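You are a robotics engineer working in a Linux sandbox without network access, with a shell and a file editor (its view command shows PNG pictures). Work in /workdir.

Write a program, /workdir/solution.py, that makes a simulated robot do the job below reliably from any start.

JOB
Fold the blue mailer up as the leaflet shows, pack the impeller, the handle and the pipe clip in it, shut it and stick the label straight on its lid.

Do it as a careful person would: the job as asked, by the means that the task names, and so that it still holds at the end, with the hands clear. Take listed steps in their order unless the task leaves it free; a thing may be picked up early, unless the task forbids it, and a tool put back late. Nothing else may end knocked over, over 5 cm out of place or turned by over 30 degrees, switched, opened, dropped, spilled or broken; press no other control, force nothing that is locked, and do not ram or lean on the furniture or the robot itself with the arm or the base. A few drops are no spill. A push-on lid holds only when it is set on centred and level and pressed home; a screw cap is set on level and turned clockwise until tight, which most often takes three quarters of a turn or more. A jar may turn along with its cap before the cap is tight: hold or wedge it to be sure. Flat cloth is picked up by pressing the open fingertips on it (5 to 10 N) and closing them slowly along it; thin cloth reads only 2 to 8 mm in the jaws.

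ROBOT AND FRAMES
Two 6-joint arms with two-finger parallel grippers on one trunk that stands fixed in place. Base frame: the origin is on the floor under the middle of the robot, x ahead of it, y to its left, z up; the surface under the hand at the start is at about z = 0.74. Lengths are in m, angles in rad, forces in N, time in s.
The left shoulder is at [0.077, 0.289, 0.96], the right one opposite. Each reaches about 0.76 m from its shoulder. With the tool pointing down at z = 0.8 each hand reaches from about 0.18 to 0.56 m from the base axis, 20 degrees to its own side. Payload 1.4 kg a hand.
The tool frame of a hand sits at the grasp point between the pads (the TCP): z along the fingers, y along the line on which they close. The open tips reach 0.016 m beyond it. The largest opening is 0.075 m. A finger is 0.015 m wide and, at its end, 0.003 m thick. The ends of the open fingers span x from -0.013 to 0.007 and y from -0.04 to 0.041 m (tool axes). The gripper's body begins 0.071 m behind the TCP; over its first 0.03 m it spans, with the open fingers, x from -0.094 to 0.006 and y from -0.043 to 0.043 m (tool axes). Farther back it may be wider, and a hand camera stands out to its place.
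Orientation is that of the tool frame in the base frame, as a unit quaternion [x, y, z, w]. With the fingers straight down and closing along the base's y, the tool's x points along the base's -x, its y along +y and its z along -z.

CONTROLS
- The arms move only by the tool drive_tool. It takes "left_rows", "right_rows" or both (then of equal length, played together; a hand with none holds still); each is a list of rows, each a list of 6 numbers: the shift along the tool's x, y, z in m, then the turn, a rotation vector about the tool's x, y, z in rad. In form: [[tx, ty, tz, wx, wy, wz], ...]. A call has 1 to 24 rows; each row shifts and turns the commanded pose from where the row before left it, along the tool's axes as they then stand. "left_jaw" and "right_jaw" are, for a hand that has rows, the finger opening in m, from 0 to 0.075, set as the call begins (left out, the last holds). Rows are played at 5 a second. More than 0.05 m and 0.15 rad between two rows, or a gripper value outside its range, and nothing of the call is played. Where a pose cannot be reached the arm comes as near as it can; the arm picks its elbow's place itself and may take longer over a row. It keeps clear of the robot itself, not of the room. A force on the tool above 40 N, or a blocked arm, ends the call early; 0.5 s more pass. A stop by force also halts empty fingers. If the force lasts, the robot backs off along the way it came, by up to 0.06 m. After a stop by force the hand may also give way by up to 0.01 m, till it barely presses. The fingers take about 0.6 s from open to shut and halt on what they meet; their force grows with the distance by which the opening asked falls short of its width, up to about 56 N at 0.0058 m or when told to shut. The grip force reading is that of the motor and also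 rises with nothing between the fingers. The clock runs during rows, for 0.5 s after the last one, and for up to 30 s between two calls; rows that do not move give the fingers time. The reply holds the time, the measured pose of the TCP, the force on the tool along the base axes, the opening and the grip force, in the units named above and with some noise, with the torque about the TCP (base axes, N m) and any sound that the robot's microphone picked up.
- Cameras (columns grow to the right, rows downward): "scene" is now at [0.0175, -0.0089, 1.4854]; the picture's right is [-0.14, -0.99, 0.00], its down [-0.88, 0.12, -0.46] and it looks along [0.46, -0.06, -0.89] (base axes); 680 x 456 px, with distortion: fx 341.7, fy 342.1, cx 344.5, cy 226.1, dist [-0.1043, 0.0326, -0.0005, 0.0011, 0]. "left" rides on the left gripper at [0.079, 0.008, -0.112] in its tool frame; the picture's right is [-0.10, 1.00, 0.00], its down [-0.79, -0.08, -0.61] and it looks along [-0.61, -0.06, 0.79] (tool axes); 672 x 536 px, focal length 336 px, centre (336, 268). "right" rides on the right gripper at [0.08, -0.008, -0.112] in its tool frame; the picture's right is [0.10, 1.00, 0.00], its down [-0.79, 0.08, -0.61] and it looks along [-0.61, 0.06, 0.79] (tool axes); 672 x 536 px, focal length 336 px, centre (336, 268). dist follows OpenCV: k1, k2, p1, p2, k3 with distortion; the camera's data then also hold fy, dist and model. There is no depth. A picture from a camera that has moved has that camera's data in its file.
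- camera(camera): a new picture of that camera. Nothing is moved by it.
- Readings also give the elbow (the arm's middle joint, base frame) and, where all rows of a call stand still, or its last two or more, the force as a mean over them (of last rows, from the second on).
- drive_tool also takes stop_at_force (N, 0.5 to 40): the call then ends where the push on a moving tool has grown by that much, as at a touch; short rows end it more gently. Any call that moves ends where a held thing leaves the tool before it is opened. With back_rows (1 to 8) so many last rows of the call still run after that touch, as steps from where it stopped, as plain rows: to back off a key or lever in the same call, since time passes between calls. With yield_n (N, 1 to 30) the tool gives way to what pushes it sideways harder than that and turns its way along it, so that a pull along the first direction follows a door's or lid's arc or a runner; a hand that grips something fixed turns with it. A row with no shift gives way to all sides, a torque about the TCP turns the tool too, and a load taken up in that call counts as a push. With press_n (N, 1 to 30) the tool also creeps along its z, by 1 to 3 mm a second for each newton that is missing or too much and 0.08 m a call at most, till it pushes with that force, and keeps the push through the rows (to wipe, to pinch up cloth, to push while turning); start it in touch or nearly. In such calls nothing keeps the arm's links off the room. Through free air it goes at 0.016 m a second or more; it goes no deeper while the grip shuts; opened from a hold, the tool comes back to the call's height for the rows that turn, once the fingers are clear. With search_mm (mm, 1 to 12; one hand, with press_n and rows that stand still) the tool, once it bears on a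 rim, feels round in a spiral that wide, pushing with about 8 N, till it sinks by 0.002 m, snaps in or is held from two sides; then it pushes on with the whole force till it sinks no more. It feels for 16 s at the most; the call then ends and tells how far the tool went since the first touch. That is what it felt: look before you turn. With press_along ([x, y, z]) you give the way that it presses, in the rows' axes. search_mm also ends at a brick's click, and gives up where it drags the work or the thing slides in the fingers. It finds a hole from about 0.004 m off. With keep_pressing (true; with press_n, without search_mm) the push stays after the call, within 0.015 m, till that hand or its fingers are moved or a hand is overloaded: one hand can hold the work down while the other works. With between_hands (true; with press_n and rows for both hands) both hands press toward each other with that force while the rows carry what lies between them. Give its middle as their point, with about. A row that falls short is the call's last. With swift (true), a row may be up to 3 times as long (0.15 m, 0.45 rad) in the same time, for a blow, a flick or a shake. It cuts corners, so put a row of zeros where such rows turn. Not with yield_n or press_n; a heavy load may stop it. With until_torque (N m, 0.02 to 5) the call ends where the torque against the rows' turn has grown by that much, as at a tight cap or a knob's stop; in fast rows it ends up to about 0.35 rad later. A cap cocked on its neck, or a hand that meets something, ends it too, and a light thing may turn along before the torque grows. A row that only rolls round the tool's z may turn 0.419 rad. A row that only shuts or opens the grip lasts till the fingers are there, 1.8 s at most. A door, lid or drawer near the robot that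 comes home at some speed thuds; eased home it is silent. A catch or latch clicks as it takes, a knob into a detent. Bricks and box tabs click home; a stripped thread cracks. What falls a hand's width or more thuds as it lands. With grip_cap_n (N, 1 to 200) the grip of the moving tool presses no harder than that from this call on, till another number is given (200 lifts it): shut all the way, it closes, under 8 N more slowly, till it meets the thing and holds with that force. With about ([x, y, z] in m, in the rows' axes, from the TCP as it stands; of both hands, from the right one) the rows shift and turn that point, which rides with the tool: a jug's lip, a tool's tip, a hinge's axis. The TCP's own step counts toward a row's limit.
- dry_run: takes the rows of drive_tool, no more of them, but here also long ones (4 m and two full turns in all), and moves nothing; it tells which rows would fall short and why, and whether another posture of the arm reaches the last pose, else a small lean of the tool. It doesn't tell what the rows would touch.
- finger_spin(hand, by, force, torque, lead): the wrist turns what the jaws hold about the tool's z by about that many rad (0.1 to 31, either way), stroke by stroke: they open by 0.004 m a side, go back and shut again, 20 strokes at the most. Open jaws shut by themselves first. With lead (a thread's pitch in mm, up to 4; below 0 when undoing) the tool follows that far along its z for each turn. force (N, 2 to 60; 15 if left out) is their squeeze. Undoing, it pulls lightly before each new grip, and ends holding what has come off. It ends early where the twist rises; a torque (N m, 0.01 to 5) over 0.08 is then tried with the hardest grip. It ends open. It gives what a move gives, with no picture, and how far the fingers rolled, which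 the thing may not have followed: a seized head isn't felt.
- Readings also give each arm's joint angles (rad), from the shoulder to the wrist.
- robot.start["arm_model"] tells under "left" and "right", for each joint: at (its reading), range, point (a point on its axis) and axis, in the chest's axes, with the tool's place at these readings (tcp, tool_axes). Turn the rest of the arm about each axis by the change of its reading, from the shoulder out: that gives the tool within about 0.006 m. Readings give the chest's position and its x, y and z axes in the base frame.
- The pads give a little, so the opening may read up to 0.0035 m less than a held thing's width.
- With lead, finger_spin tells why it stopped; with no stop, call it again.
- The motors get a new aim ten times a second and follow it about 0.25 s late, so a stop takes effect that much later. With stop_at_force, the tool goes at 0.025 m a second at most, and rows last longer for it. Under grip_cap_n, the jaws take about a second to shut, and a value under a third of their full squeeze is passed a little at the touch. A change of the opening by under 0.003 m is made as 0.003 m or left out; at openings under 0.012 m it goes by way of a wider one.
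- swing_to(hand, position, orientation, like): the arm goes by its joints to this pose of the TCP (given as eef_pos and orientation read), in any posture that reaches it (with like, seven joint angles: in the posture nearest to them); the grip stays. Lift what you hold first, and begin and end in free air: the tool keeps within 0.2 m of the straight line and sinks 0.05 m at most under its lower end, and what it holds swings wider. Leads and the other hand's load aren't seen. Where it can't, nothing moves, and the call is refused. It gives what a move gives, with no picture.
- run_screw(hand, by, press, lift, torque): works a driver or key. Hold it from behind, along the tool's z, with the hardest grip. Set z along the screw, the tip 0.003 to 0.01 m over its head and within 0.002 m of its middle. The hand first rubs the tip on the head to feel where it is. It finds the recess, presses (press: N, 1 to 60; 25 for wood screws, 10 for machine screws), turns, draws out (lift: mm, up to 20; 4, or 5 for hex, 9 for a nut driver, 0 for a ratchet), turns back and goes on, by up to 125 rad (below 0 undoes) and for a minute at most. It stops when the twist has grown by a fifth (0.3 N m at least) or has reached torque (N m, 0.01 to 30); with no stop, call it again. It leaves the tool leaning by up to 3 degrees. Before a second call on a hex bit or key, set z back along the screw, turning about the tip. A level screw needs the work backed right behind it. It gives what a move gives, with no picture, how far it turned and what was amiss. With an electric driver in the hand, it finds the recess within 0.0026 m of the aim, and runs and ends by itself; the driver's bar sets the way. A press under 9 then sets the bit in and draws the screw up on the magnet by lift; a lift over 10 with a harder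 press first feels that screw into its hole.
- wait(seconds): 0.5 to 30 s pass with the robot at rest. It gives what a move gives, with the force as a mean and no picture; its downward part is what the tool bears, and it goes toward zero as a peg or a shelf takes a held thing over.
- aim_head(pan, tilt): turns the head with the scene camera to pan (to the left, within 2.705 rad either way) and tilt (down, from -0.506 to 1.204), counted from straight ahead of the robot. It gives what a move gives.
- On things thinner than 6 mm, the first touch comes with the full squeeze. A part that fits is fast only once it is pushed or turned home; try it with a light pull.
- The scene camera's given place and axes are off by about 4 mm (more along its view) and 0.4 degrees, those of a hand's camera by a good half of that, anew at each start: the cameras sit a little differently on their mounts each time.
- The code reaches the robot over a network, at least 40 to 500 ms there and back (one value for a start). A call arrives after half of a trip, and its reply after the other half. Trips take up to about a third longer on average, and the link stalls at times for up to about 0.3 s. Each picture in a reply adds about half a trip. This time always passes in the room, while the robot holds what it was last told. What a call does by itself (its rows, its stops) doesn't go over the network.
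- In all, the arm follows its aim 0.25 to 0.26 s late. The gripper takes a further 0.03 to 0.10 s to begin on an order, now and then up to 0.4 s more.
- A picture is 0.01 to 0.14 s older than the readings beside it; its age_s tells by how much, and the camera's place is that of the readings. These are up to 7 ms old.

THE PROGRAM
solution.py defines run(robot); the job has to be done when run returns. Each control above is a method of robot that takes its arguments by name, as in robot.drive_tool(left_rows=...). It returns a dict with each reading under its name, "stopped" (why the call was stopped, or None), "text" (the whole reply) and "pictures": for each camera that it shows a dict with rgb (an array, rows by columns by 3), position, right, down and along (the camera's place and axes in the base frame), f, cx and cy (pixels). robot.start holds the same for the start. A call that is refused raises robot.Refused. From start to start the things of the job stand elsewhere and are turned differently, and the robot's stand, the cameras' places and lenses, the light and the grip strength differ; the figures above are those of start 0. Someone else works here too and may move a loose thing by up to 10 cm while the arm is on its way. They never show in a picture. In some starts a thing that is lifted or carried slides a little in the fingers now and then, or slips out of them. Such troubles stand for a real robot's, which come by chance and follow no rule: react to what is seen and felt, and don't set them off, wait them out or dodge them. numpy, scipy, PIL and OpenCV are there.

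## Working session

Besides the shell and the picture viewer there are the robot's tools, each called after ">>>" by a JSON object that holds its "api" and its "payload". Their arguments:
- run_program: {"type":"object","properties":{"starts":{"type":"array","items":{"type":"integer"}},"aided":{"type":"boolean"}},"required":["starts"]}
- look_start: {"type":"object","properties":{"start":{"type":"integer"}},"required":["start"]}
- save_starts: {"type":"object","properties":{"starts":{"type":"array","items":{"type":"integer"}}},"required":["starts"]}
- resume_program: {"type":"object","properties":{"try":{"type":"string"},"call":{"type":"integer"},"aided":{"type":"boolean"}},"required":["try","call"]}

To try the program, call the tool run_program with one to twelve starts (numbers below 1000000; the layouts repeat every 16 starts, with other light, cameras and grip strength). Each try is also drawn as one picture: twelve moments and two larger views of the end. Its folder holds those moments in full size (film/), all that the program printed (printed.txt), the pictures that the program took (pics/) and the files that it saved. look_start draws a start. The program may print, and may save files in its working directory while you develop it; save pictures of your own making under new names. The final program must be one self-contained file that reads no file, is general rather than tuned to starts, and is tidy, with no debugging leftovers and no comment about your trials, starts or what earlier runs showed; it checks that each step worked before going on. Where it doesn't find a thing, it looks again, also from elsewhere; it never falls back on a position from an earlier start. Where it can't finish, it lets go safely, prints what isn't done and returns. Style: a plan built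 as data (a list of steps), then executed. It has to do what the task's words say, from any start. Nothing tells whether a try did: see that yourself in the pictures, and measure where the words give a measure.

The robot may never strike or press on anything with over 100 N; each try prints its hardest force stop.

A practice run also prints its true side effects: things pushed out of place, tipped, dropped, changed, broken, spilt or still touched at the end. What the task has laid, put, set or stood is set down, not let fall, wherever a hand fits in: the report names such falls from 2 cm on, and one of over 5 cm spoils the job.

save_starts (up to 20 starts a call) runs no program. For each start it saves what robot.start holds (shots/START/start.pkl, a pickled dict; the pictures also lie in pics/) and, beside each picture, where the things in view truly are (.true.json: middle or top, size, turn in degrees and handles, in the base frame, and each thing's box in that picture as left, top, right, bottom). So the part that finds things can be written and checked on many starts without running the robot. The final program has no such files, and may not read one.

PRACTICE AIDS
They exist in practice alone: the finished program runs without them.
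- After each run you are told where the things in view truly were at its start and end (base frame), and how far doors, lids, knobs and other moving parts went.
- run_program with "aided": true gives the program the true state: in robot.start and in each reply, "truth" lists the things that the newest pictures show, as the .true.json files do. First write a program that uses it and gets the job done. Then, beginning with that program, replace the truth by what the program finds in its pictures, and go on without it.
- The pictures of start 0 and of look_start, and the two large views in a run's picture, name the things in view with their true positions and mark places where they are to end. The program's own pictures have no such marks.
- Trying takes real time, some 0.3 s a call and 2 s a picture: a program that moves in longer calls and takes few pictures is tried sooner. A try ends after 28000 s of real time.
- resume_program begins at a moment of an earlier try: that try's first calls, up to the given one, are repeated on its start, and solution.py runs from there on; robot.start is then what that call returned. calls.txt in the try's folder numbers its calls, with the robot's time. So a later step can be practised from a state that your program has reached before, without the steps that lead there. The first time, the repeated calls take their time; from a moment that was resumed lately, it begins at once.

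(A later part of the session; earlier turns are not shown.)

```bash
cd /workdir/src; cat c_model.py d_track.py
```

```text
# ---------------------------------------------------------------- the mailer

CARD = 3 * MM


def die_line():
    """Each panel of the flat blank: parent, a point and the axis of its crease, outline.

    Millimetres; x runs from the front wall to the lid, y to the left. The outline begins with the
    crease to the parent."""
    panels = {
        "base": (None, None, None, [(-56.5, -88.4), (56.5, -88.4), (56.5, 88.4), (-56.5, 88.4)]),
        "front": ("base", (-56.5, 0), (0, 1), [(-56.5, -85), (-56.5, 85), (-124, 85), (-124, -85)]),
        "back": ("base", (56.5, 0), (0, -1), [(56.5, 85), (56.5, -85), (124.5, -85), (124.5, 85)]),
        "lid": ("back", (124.5, 0), (0, -1), [(124.5, 77.5), (124.5, -77.5), (234.3, -77.5), (234.3, 77.5)]),
        "tuck": ("lid", (234.3, 0), (0, -1), [(234.3, 72.6), (234.3, -72.6), (276, -72.6), (290, -66.7),
                                              (295.8, -52.6), (295.8, 52.6), (290, 66.7), (276, 72.6)]),
    }
    ear = [(60, 85), (121, 85), (121, 111), (106, 137), (60, 137)]
    sided = {
        "outer": ("base", [(-58, 88.4), (58, 88.4), (58, 156.5), (-58, 156.5)]),
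        "top": ("{} outer", [(-54, 156.5), (54, 156.5), (54, 163.2), (-54, 163.2)]),
        "inner": ("{} top", [(-53.7, 163.2), (53.7, 163.2), (51, 228.5), (-51, 228.5)]),
        "front ear": ("front", [(-x, y) for x, y in ear]),
        "back ear": ("back", ear),
        "wing": ("lid", [(126, 77.5), (226.6, 77.5), (207, 135.7), (172, 135.7), (153, 122), (137, 102)]),
    }
    for side, s in SIGN.items():
        for name, (parent, outline) in sided.items():
            panels[f"{side} {name}"] = (parent.format(side), (0, s * outline[0][1]), (s, 0),
                                        [(x, s * y) for x, y in outline])
    return panels


class Panel:
    def __init__(self, name, parent, point, axis, outline):
        self.name, self.parent = name, parent
        if parent:
            self.point, self.axis = np.r_[point, 0] * MM, np.r_[axis, 0.0]
        self.corners = np.c_[outline, np.zeros(len(outline))] * MM
        sides = np.roll(self.corners, -1, 0) - self.corners
        self.normals = np.cross(sides, (0, 0, 1)) / np.linalg.norm(sides, axis=1)[:, None]
        self.normals *= np.sign((self.corners[0] - self.corners.mean(0)) @ self.normals[0])
        self.reach = (self.normals * self.corners).sum(1)
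        rim = []
        for k, (corner, side) in enumerate(zip(self.corners, sides)):
            n = max(1, int(np.linalg.norm(side) / 0.004))
            rim += [(*(corner + side * (i + 0.5) / n), *self.normals[k]) for i in range(n)]
        self.rim = np.array(rim)


PANELS = {name: Panel(name, *data) for name, data in die_line().items()}
CREASES = list(PANELS)[1:]


def rim_points():
    """Points along all outlines: place, outward normal, panel, whether the card is cut there."""
    rim = np.vstack([p.rim for p in PANELS.values()])
    owner = np.concatenate([np.full(len(p.rim), k) for k, p in enumerate(PANELS.values())])
    beyond = rim[:, :3] + rim[:, 3:] * 0.5 * MM
    cut = ~np.any([(beyond @ p.normals.T < p.reach).all(1) for p in PANELS.values()], 0)
    keep = ~((rim[:, 0] < -0.12) & (np.abs(rim[:, 1]) < 0.013))
    keep &= ~((np.abs(rim[:, 1]) > 0.228) & (np.abs(np.abs(rim[:, 0]) - 0.029) < 0.012))
    return rim[keep, :3], rim[keep, 3:], owner[keep], cut[keep]


def hangs_on(name, crease):
    return name is not None and (name == crease or hangs_on(PANELS[name].parent, crease))


RIM, RIM_OUT, RIM_PANEL, RIM_CUT = rim_points()
RIM_MOVED = np.array([[hangs_on(name, crease) for crease in CREASES] for name in PANELS])[RIM_PANEL]


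def panel_poses(frame, angles):
    poses = {"base": frame @ pose((0, 0, CARD / 2))}
    for name, angle in zip(CREASES, angles):
        panel = PANELS[name]
        poses[name] = poses[panel.parent] @ pivot(panel.point, panel.axis * angle)
    return poses


def first_hit(poses, eye, points):
    """Where the rays from the eye through the points first meet the card (1 is at the point)."""
    nearest = np.full(len(points), np.inf)
    for name, m in poses.items():
        panel, origin, rays = PANELS[name], (eye - m[:3, 3]) @ m[:3, :3], (points - eye) @ m[:3, :3]
        t = (np.copysign(CARD / 2, origin[2]) - origin[2]) / (rays[:, 2] + 1e-12)
        inside = ((origin + t[:, None] * rays) @ panel.normals.T < panel.reach).all(1) & (t > 0)
        nearest = np.where(inside, np.minimum(nearest, t), nearest)
    return nearest


# ---------------------------------------------------------------- seeing

class View:
    """A picture with its lens, its colours evened out, and the camera's pose."""

    def __init__(self, name, picture):
        self.name = name
        self.focus = np.array([picture["f"], picture.get("fy", picture["f"])])
        self.centre = np.array([picture["cx"], picture["cy"]])
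        self.dist = np.array(picture.get("dist", np.zeros(5)))
        axes = np.c_[picture["right"], picture["down"], picture["along"]]
        self.told = pose(picture["position"], Rotation.from_matrix(axes).as_matrix())
        self.pose = self.told
        rgb = cv2.GaussianBlur(np.asarray(picture["rgb"]).astype(np.float32), (0, 0), 0.6)
        spread = (rgb.max(2) - rgb.min(2)) / (rgb.max(2) + 1)
        grey = rgb[(spread < 0.3) & (rgb.mean(2) > 70)]
        white = np.median(grey / grey.mean(1)[:, None], 0) if len(grey) > 2000 else np.ones(3)
        self.rgb = rgb / white.astype(np.float32)
        self.blue = self.rgb[..., 2] - self.rgb[..., 0]
        self.tint = self.blue / (self.rgb[..., 2] + self.rgb[..., 0] + 20)
        self.hidden = np.zeros(self.blue.shape, np.uint8)

    @property
    def eye(self):
        return self.pose[:3, 3]

    def depth(self, points):
        return (points - self.eye) @ self.pose[:3, 2]

    def project(self, points):
        local = (points - self.eye) @ self.pose[:3, :3]
        x, y = (local[:, :2] / np.maximum(local[:, 2:], 0.005)).T
        k1, k2, p1, p2, k3 = self.dist
        r = np.minimum(x * x + y * y, 2.0)
        gain = 1 + k1 * r + k2 * r * r + k3 * r ** 3
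        flat = np.c_[x * gain + 2 * p1 * x * y + p2 * (r + 2 * x * x),
                     y * gain + p1 * (r + 2 * y * y) + 2 * p2 * x * y]
        return flat * self.focus + self.centre

    def hide(self, hulls):
        """Mark what the robot's own parts cover."""
        self.hidden[:] = 0
        for corners in hulls:
            corners = corners[self.depth(corners) > 0.015]
            if len(corners) > 2:
                outline = cv2.convexHull(np.clip(self.project(corners), -9000, 9000).astype(np.int32))
                cv2.fillConvexPoly(self.hidden, outline, 1)
        self.hidden = cv2.dilate(self.hidden, np.ones((7, 7), np.uint8))

    def weigh(self):
        """A coarse map: 1 where the picture is blue, -1 where it isn't, 0 where it can't tell."""
        self.shrink = 4 if self.name in HANDS else 2
        evidence = np.clip((self.tint - 0.17) / 0.08, -1, 1) * (1 - self.hidden)
        evidence[(evidence < 0) & (self.rgb.max(2) < 45)] = 0
        self.evidence = cv2.resize(evidence, None, fx=1 / self.shrink, fy=1 / self.shrink, interpolation=cv2.INTER_AREA)

    def paint(self, mask, corners):
        """Add a convex polygon to a mask of the coarse map's size."""
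        depth = self.depth(corners) - 0.02
        if depth.min() < 0:
            after, beyond = np.roll(corners, -1, 0), np.roll(depth, -1)
            cuts = corners + (after - corners) * (depth / (depth - beyond + 1e-12))[:, None]
            corners = np.stack([corners, cuts], 1)[np.c_[depth >= 0, depth * beyond < 0]]
        if len(corners) > 2:
            pixels = (self.project(corners) + 0.5) / self.shrink - 0.5
            cv2.fillConvexPoly(mask, np.round(pixels * 8).astype(np.int32), 1, shift=3)

    def sample(self, image, pixels, outside=0.0, order=1):
        return map_coordinates(image, [pixels[..., 1], pixels[..., 0]], order=order, cval=outside)

    def covered(self, pixels):
        return self.sample(self.hidden, pixels, 1, 0) > 0

    def blue_ends(self, pixels, normals, radius):
        """How far along each normal the blue ends, the nearest such place within radius, or nan."""
        steps = np.arange(-np.ceil(radius.max()) - 3, np.ceil(radius.max()) + 3.1, 0.5)
        line = pixels[:, None] + normals[:, None] * steps[None, :, None]
        blue, tint, covered = self.sample(self.blue, line), self.sample(self.tint, line), self.covered(line)
        n = len(steps)

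        def at(values, k):
            return values[:, 6 + k:n - 6 + k]

        inside = (at(blue, -3) + at(blue, -5)) / 2
        good = (at(tint, -4) > 0.22) & (at(tint, -6) > 0.22) & ~at(covered, -4) & ~at(covered, 4)
        good &= np.minimum(at(tint, 2), at(tint, 4)) < 0.55 * at(tint, -5)
        good &= np.minimum(at(blue, 2), at(blue, 4)) < 0.5 * inside
        slope = [at(blue, k - 1) - at(blue, k + 1) for k in (-1, 0, 1)]
        good &= (slope[1] >= slope[0]) & (slope[1] > slope[2]) & (slope[1] > 0.17 * inside)
        found = steps[6:-6] + 0.25 * (slope[0] - slope[2]) / np.minimum(slope[0] - 2 * slope[1] + slope[2], -1e-3)
        found = np.where(good & (np.abs(steps[6:-6]) <= radius[:, None]), found, np.inf)
        best = found[np.arange(len(found)), np.abs(found).argmin(1)]
        return np.where(np.isfinite(best), best, np.nan)


PLACE = np.arange(3)
ANGLE = {name: 3 + k for k, name in enumerate(CREASES)}
OFFSET = {hand: 3 + len(CREASES) + 6 * k + np.arange(6) for k, hand in enumerate(HANDS)}
MOUNT = {name: 15 + len(CREASES) + 6 * k + np.arange(6) for k, name in enumerate(HANDS + ("scene",))}
PLAY = np.array([6, 5, 7, 6, 4, 4]) * 1e-3


class Tracker:
    """A Kalman filter over the mailer's place and creases and the errors of arms and cameras.

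    It fits the outlines of the panels to the edges of the blue in a picture."""

    def __init__(self, arms):
        self.arms = arms
        sigma = np.full(MOUNT["scene"][-1] + 1, 0.3 * DEG)
        for hand in HANDS:
            sigma[OFFSET[hand]] = 0.02, 0.025, 0.025, 0.025, 0.035, 0.04
            sigma[MOUNT[hand]] = [0.002] * 3 + [0.25 * DEG] * 3
        sigma[MOUNT["scene"]] = [0.003, 0.003, 0.005] + [0.35 * DEG] * 3
        self.x, self.cov = np.zeros(len(sigma)), np.diag(sigma ** 2)
        self.seen_at = {hand: (arms[hand].q, arms[hand].load) for hand in HANDS}
        self.holder = self.held_at = None

    @property
    def frame(self):
        return pose((*self.x[:2], TABLE), turn((0, 0, self.x[2])))

    @property
    def poses(self):
        return panel_poses(self.frame, self.x[3:3 + len(CREASES)])

    def posed(self, name, *degrees):
        """The pose that a panel would have with its crease, and those of its forebears, at these angles."""
        angles, crease = self.x[3:3 + len(CREASES)].copy(), name
        for value in degrees:
            angles[CREASES.index(crease)], crease = value * DEG, PANELS[crease].parent
        return panel_poses(self.frame, angles)[name]

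    def angle(self, name):
        return self.x[ANGLE[name]] / DEG

    def doubt(self, name):
        return np.sqrt(self.cov[ANGLE[name], ANGLE[name]]) / DEG

    def loosen(self, index, sigma):
        self.cov[index, index] += np.square(sigma)

    def expect(self, name, degrees, within):
        k = ANGLE[name]
        self.cov[k, :] = self.cov[:, k] = 0
        self.x[k], self.cov[k, k] = degrees * DEG, (within * DEG) ** 2

    def shaken(self, mm, degrees):
        self.loosen(PLACE, (mm * MM, mm * MM, degrees * DEG))

    def ride(self, hand):
        """From now on the mailer moves with this hand, or with none."""
        self.holder, self.held_at = hand, hand and self.arms[hand].q

    def follow_holder(self):
        if self.holder:
            arm = self.arms[self.holder]
            before, now = (arm.chain(q + arm.offset)[0] for q in (self.held_at, arm.q))
            spin = turn_of(now[:3, :3] @ before[:3, :3].T)[2]
            self.x[:2] = (now[:3, 3] + turn((0, 0, spin)) @ (self.frame - before)[:3, 3])[:2]
            self.x[2] += spin
            self.held_at = arm.q

    def place_camera(self, view):
        """Put the view where the camera truly is; returns the axes and points of the arm's joints."""
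        mount = self.x[MOUNT[view.name]]
        view.pose = view.told @ pose(mount[:3], turn(mount[3:]))
        for hand, arm in self.arms.items():
            arm.offset = self.x[OFFSET[hand]]
        if view.name in HANDS:
            arm = self.arms[view.name]
            true, points, axes = arm.chain(arm.q + arm.offset)
            view.pose = true @ inverse(arm.chain(arm.q)[0]) @ view.pose
            return axes, points

    def prepare(self, view):
        if view.name in HANDS:
            arm, (q, load) = self.arms[view.name], self.seen_at[view.name]
            self.loosen(OFFSET[view.name], PLAY * min(1.3, 0.15 + np.linalg.norm(arm.q - q) / 0.5))
            self.loosen(OFFSET[view.name], np.minimum(0.012, 0.25 * np.abs(arm.load - load)))
            self.seen_at[view.name] = arm.q, arm.load
        self.place_camera(view)
        hulls = []
        for hand, arm in self.arms.items():
            parts, camera = arm.hulls()
            hulls += parts[:3] if hand == view.name else parts + [camera]
        view.hide(hulls)
        view.weigh()

    def outline(self, view, wanted=slice(None)):
        """The rim points that should show as edges: index, place, pixel, normal, pixels per metre."""
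        poses = self.poses
        index = np.arange(len(RIM))[wanted]
        m = np.array(list(poses.values()))[RIM_PANEL[index]]
        points = np.einsum("nij,nj->ni", m[:, :3, :3], RIM[index]) + m[:, :3, 3]
        out, face = np.einsum("nij,nj->ni", m[:, :3, :3], RIM_OUT[index]), m[:, :3, 2]
        sight = view.eye - points
        far = np.linalg.norm(sight, axis=1)
        sight /= far[:, None]
        facing = (face * sight).sum(1)
        points = points + face * np.sign(facing)[:, None] * CARD / 2
        across = np.cross(np.cross(out, face), sight)
        across *= (np.sign((across * out).sum(1)) / (np.linalg.norm(across, axis=1) + 1e-9))[:, None]
        pixels = view.project(points)
        along = view.project(points + np.cross(out, face) * MM) - pixels
        normals = along[:, ::-1] * (1, -1) / (np.linalg.norm(along, axis=1)[:, None] + 1e-9)
        scale = ((view.project(points + across * MM) - pixels) * normals).sum(1) / MM
        normals *= np.sign(scale)[:, None]
        scale = np.abs(scale)
        gap = across * (3 / (scale + 1e-9))[:, None]
        ok = (view.depth(points) > 0.03) & (np.abs(facing) > 0.12) & ~view.covered(pixels)
        ok &= np.abs(first_hit(poses, view.eye, points - gap) - 1) * far < 0.001 + 5 / (scale * np.abs(facing) + 1e-9)
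        behind = first_hit(poses, view.eye, points + gap)
        ok &= np.isinf(behind) | (RIM_CUT[index] & ((out * sight).sum(1) * CARD * scale > 1.2) & (behind > 1))
        return index[ok], points[ok], pixels[ok], normals[ok], (across * scale[:, None])[ok]

    def slopes(self, view, index, points, gain):
        """How each edge moves in the picture with each unknown."""
        moment = np.cross(points, gain)

        def turning(axes, pivots):
            return moment @ axes.T + gain @ np.cross(pivots, axes).T

        poses, jac = self.poses, np.zeros((len(index), len(self.x)))
        jac[:, :2] = gain[:, :2]
        jac[:, 2:3] = turning(np.array([[0, 0, 1.0]]), self.frame[:3, 3])
        axes = np.array([poses[n][:3, :3] @ PANELS[n].axis for n in CREASES])
        pivots = np.array([carry(poses[n], PANELS[n].point) for n in CREASES])
        jac[:, 3:3 + len(CREASES)] = turning(axes, pivots) * RIM_MOVED[index]
        if view.name in HANDS:
            jac[:, OFFSET[view.name]] = -turning(*self.place_camera(view))
        jac[:, MOUNT[view.name]] = -np.c_[gain @ view.pose[:3, :3], turning(view.pose[:3, :3].T, view.eye)]
        return jac

    def fit(self, view, wanted=slice(None), rounds=9):
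        """Update from one picture. Returns, for the rim points in view, their index and whether they match."""
        start, prior = self.x.copy(), np.linalg.inv(self.cov)
        information = prior
        for k in range(rounds):
            self.place_camera(view)
            index, points, pixels, normals, gain = self.outline(view, wanted)
            if len(index) < 8:
                return index, np.zeros(len(index), bool)
            jac, scale = self.slopes(view, index, points, gain), np.linalg.norm(gain, axis=1)
            noise = np.hypot(0.5, scale * np.where(RIM_CUT[index], 0.5, 1.2) * MM)
            spread = np.sqrt(((jac @ self.cov) * jac).sum(1)) * 0.6 ** k
            miss = view.blue_ends(pixels, normals, np.clip(3 * spread, 1.5 + 2 * noise, 45))
            ok = np.isfinite(miss)
            step, loose = np.zeros(len(start)), np.hypot(noise, 0.6 * spread)[ok]
            for _ in range(4):
                weight = 0.25 / noise[ok] ** 2 / (1 + ((miss[ok] - jac[ok] @ step) / loose) ** 2) ** 2
                weight *= (noise[ok] / loose) ** 1
                information = prior + jac[ok].T @ (weight[:, None] * jac[ok])
                step = np.linalg.solve(information, jac[ok].T @ (weight * miss[ok]) + prior @ (start - self.x))
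            self.x = self.x + step
        self.cov = np.linalg.inv(information)
        self.place_camera(view)
        return index, np.abs(np.nan_to_num(miss, nan=99)) < 0.7 + 1.5 * noise

    def overlap(self, view, k=None, steps=(0,)):
        """How well the panels cover the blue and nothing else, with unknown k changed by each of the steps."""
        poses, still = self.poses, np.zeros(view.evidence.shape, np.uint8)
        corners = {name: carry(m, PANELS[name].corners) for name, m in poses.items()}
        crease = CREASES[k - 3] if k is not None and k > 2 else None
        moving = [name for name in PANELS if crease is None or hangs_on(name, crease)]
        for name in PANELS.keys() - moving:
            view.paint(still, corners[name])
        scores = []
        for step in steps:
            if crease:
                panel = PANELS[crease]
                change = pivot(carry(poses[crease], panel.point), poses[crease][:3, :3] @ panel.axis * step)
            else:
                change = pivot(self.frame[:3, 3], (0, 0, step)) if k == 2 else pose(np.eye(3)[k or 0] * step)
            mask = still.copy()
            for name in moving:
                view.paint(mask, carry(change, corners[name]))
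            scores.append(cv2.sumElems(view.evidence * mask)[0])
        return np.array(scores)

    def surprise(self, view):
        """The one change of the place or of a crease that explains the blue best: gain, unknown, new value."""
        options = []
        for k in range(3 + len(CREASES)):
            if k < 2:
                steps = np.array([-25, -16, -10, -5, 5, 10, 16, 25]) * MM
            elif k == 2:
                steps = np.array([-9, -5, -2.5, 2.5, 5, 9]) * DEG
            else:
                steps = np.array([-100, -80, -60, -45, -33, -24, -16, -10, -5, 5, 10, 16, 24, 33, 45, 60, 80]) * DEG
                steps = steps[np.abs(self.x[k] + steps - 66 * DEG) < 80 * DEG]
            scores = self.overlap(view, k, np.r_[0, steps])
            gains = scores[1:] - scores[0] - 8 * np.log1p(steps ** 2 / self.cov[k, k]) - 10 * np.abs(steps)
            options.append((gains.max(), k, self.x[k] + steps[gains.argmax()]))
        return max(options)

    def update(self, view):
        """Update from one picture, giving up beliefs that it plainly contradicts. Returns as fit does."""
        start, cov = self.x.copy(), self.cov.copy()
        result = self.fit(view)
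        for _ in range(4):
            gain, k, value = self.surprise(view)
            if gain < 0:
                break
            kept, score = (self.x, self.cov), self.overlap(view)[0] + result[1].sum()
            start[k], cov[k, :], cov[:, k] = value, 0, 0
            cov[k, k] = (4 * MM if k < 2 else 2 * DEG if k == 2 else 5 * DEG) ** 2
            self.x, self.cov = start.copy(), cov.copy()
            other = self.fit(view)
            if self.overlap(view)[0] + other[1].sum() < score + 20:
                self.x, self.cov = kept
                self.place_camera(view)
                break
            result = other
        return result

    def find(self, view, name, low, high):
        """Search a crease's angle between two bounds; returns how many points of its outline show."""
        moved = RIM_MOVED[:, CREASES.index(name)]
        before, scores = self.angle(name), {}
        self.fit(view, ~moved, 6)
        for degrees in np.arange(low, high + 1, 1.5):
            self.x[ANGLE[name]] = degrees * DEG
            index, _, pixels, normals, gain = self.outline(view, moved)
            if len(index):
                radius = 1.5 + 2.5 * MM * np.linalg.norm(gain, axis=1)
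                near = np.nan_to_num(1 - (view.blue_ends(pixels, normals, radius) / radius) ** 2)
                scores[degrees] = (near - 0.25).sum()
        if not scores or max(scores.values()) < 3:
            self.expect(name, before, (high - low) / 4)
            return 0
        self.expect(name, max(scores, key=scores.get), 3)
        index, match = self.fit(view)
        return int(match[moved[index]].sum())
```

```bash
cd /workdir/src; cat e_rig.py
```

```text
# ---------------------------------------------------------------- the robot

class Rig:
    """The robot's controls in terms of true fingertip poses, and what is known of the scene."""

    def __init__(self, robot):
        self.robot = robot
        self.arms = {hand: Arm(hand, robot.start) for hand in HANDS}
        self.mailer = Tracker(self.arms)
        self.clicks = 0

    def call(self, control, **arguments):
        reply = getattr(self.robot, control)(**arguments)
        self.clicks += sum(line.count("click") for line in reply["text"].split("\n") if line.startswith("heard"))
        if "left_joint angles" in reply:
            for arm in self.arms.values():
                arm.read(reply)
            self.mailer.follow_holder()
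        return reply

    def wait(self, seconds):
        self.call("wait", seconds=float(seconds))

    def picture(self, camera):
        view = View(camera, self.call("camera", camera=camera)["pictures"][camera])
        self.mailer.prepare(view)
        return view

    def look(self, camera):
        return self.mailer.update(self.picture(camera))

    def measure(self, name, likely, low, high, *cameras):
        """A crease's angle in degrees, from the first of the cameras that sees its panel well."""
        self.mailer.expect(name, likely, 10)
        for camera in cameras:
            if self.mailer.find(self.picture(camera), name, low, high) >= 8 and self.mailer.doubt(name) < 2:
                return self.mailer.angle(name)
        return None

    def spot(self, hand, x, y, z, *attitude):
        """A pose in the mailer's frame, with y counted toward the hand's own side."""
        return self.at(x, SIGN[hand] * y, z, aim(hand, *attitude))

    def at(self, x, y, z, axes):
        """A pose given in the mailer's frame, in millimetres."""
        return self.mailer.frame @ pose(np.array([x, y, z]) * MM, axes)

    def along(self, x, y, z):
        return self.mailer.frame[:3, :3] @ np.array([x, y, z], float)

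    def where(self, hand):
        """The fingertips in the mailer's frame, in millimetres."""
        return carry(inverse(self.mailer.frame), self.arms[hand].tip[:3, 3]) / MM

    def play(self, commands, rest, options):
        """Send joint commands to the arms as rows, followed by rest rows that stand still."""
        rows = {hand: [] for hand in commands}
        for k in range(max(map(len, commands.values())) + rest):
            ends = {hand: (self.arms[hand].sent, qs[min(k, len(qs) - 1)]) for hand, qs in commands.items()}
            steps = [self.arms[hand].step(*ends[hand]) for hand in ends]
            n = 1 + int(max(max(np.linalg.norm(s[:3]) / 0.045, np.linalg.norm(s[3:]) / 0.135) for s in steps))
            for hand, (a, b) in ends.items():
                qs = np.linspace(a, b, n + 1)
                rows[hand] += [self.arms[hand].step(*pair).tolist() for pair in zip(qs, qs[1:])]
                self.arms[hand].sent = b
        for k in range(0, len(rows[hand]), 24):
            reply = self.call("drive_tool", **{hand + "_rows": rows[hand][k:k + 24] for hand in rows}, **options)
            if reply["stopped"] or "out of reach" in reply["text"]:
                for hand in rows:
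                    self.arms[hand].resync()
                kind = Slipped if "left the tool" in reply["text"] else Trouble
                raise kind(f"the move was cut short: {reply['stopped'] or 'out of reach'}")

    def move(self, hand, targets, force=(0, 0, 0), step=25, swing=6, jaw=None, settle=0, rest=2, contact=TIP,
             loaded=False, **options):
        """Take the fingertips through the targets, step mm and swing degrees a row.

        force is the push of the fingertips (one, or one for each target); settle is how often a
        remaining miss is corrected. Unless the hand is loaded, card that leaves the fingers is no trouble."""
        arm = self.arms[hand]
        targets = targets if isinstance(targets, list) else [targets]
        path, forces = [arm.goal], []
        for target, push in zip(targets, np.broadcast_to(force, (len(targets), 3))):
            piece = between(path[-1], target, step * MM, swing * DEG)
            path += piece
            forces += [push] * len(piece)
        if jaw is not None:
            options[hand + "_jaw"] = jaw * MM
        before, path = arm.q, path[1:]
        for again in (True, True, True, False):
            try:
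                self.play({hand: arm.commands(path, forces, contact)}, rest, options)
                break
            except Slipped:
                if loaded or not again:
                    raise
                k = np.argmin([np.linalg.norm((place - arm.tip)[:3, 3]) for place in path])
                path, forces = path[k:], forces[k:]
        for _ in range(settle):
            if np.linalg.norm((arm.tip - path[-1])[:3, 3]) < 0.9 * MM:
                break
            arm.learn(before)
            before = arm.q
            self.play({hand: arm.commands(path[-1:], forces[-1:])}, 1, {})
```

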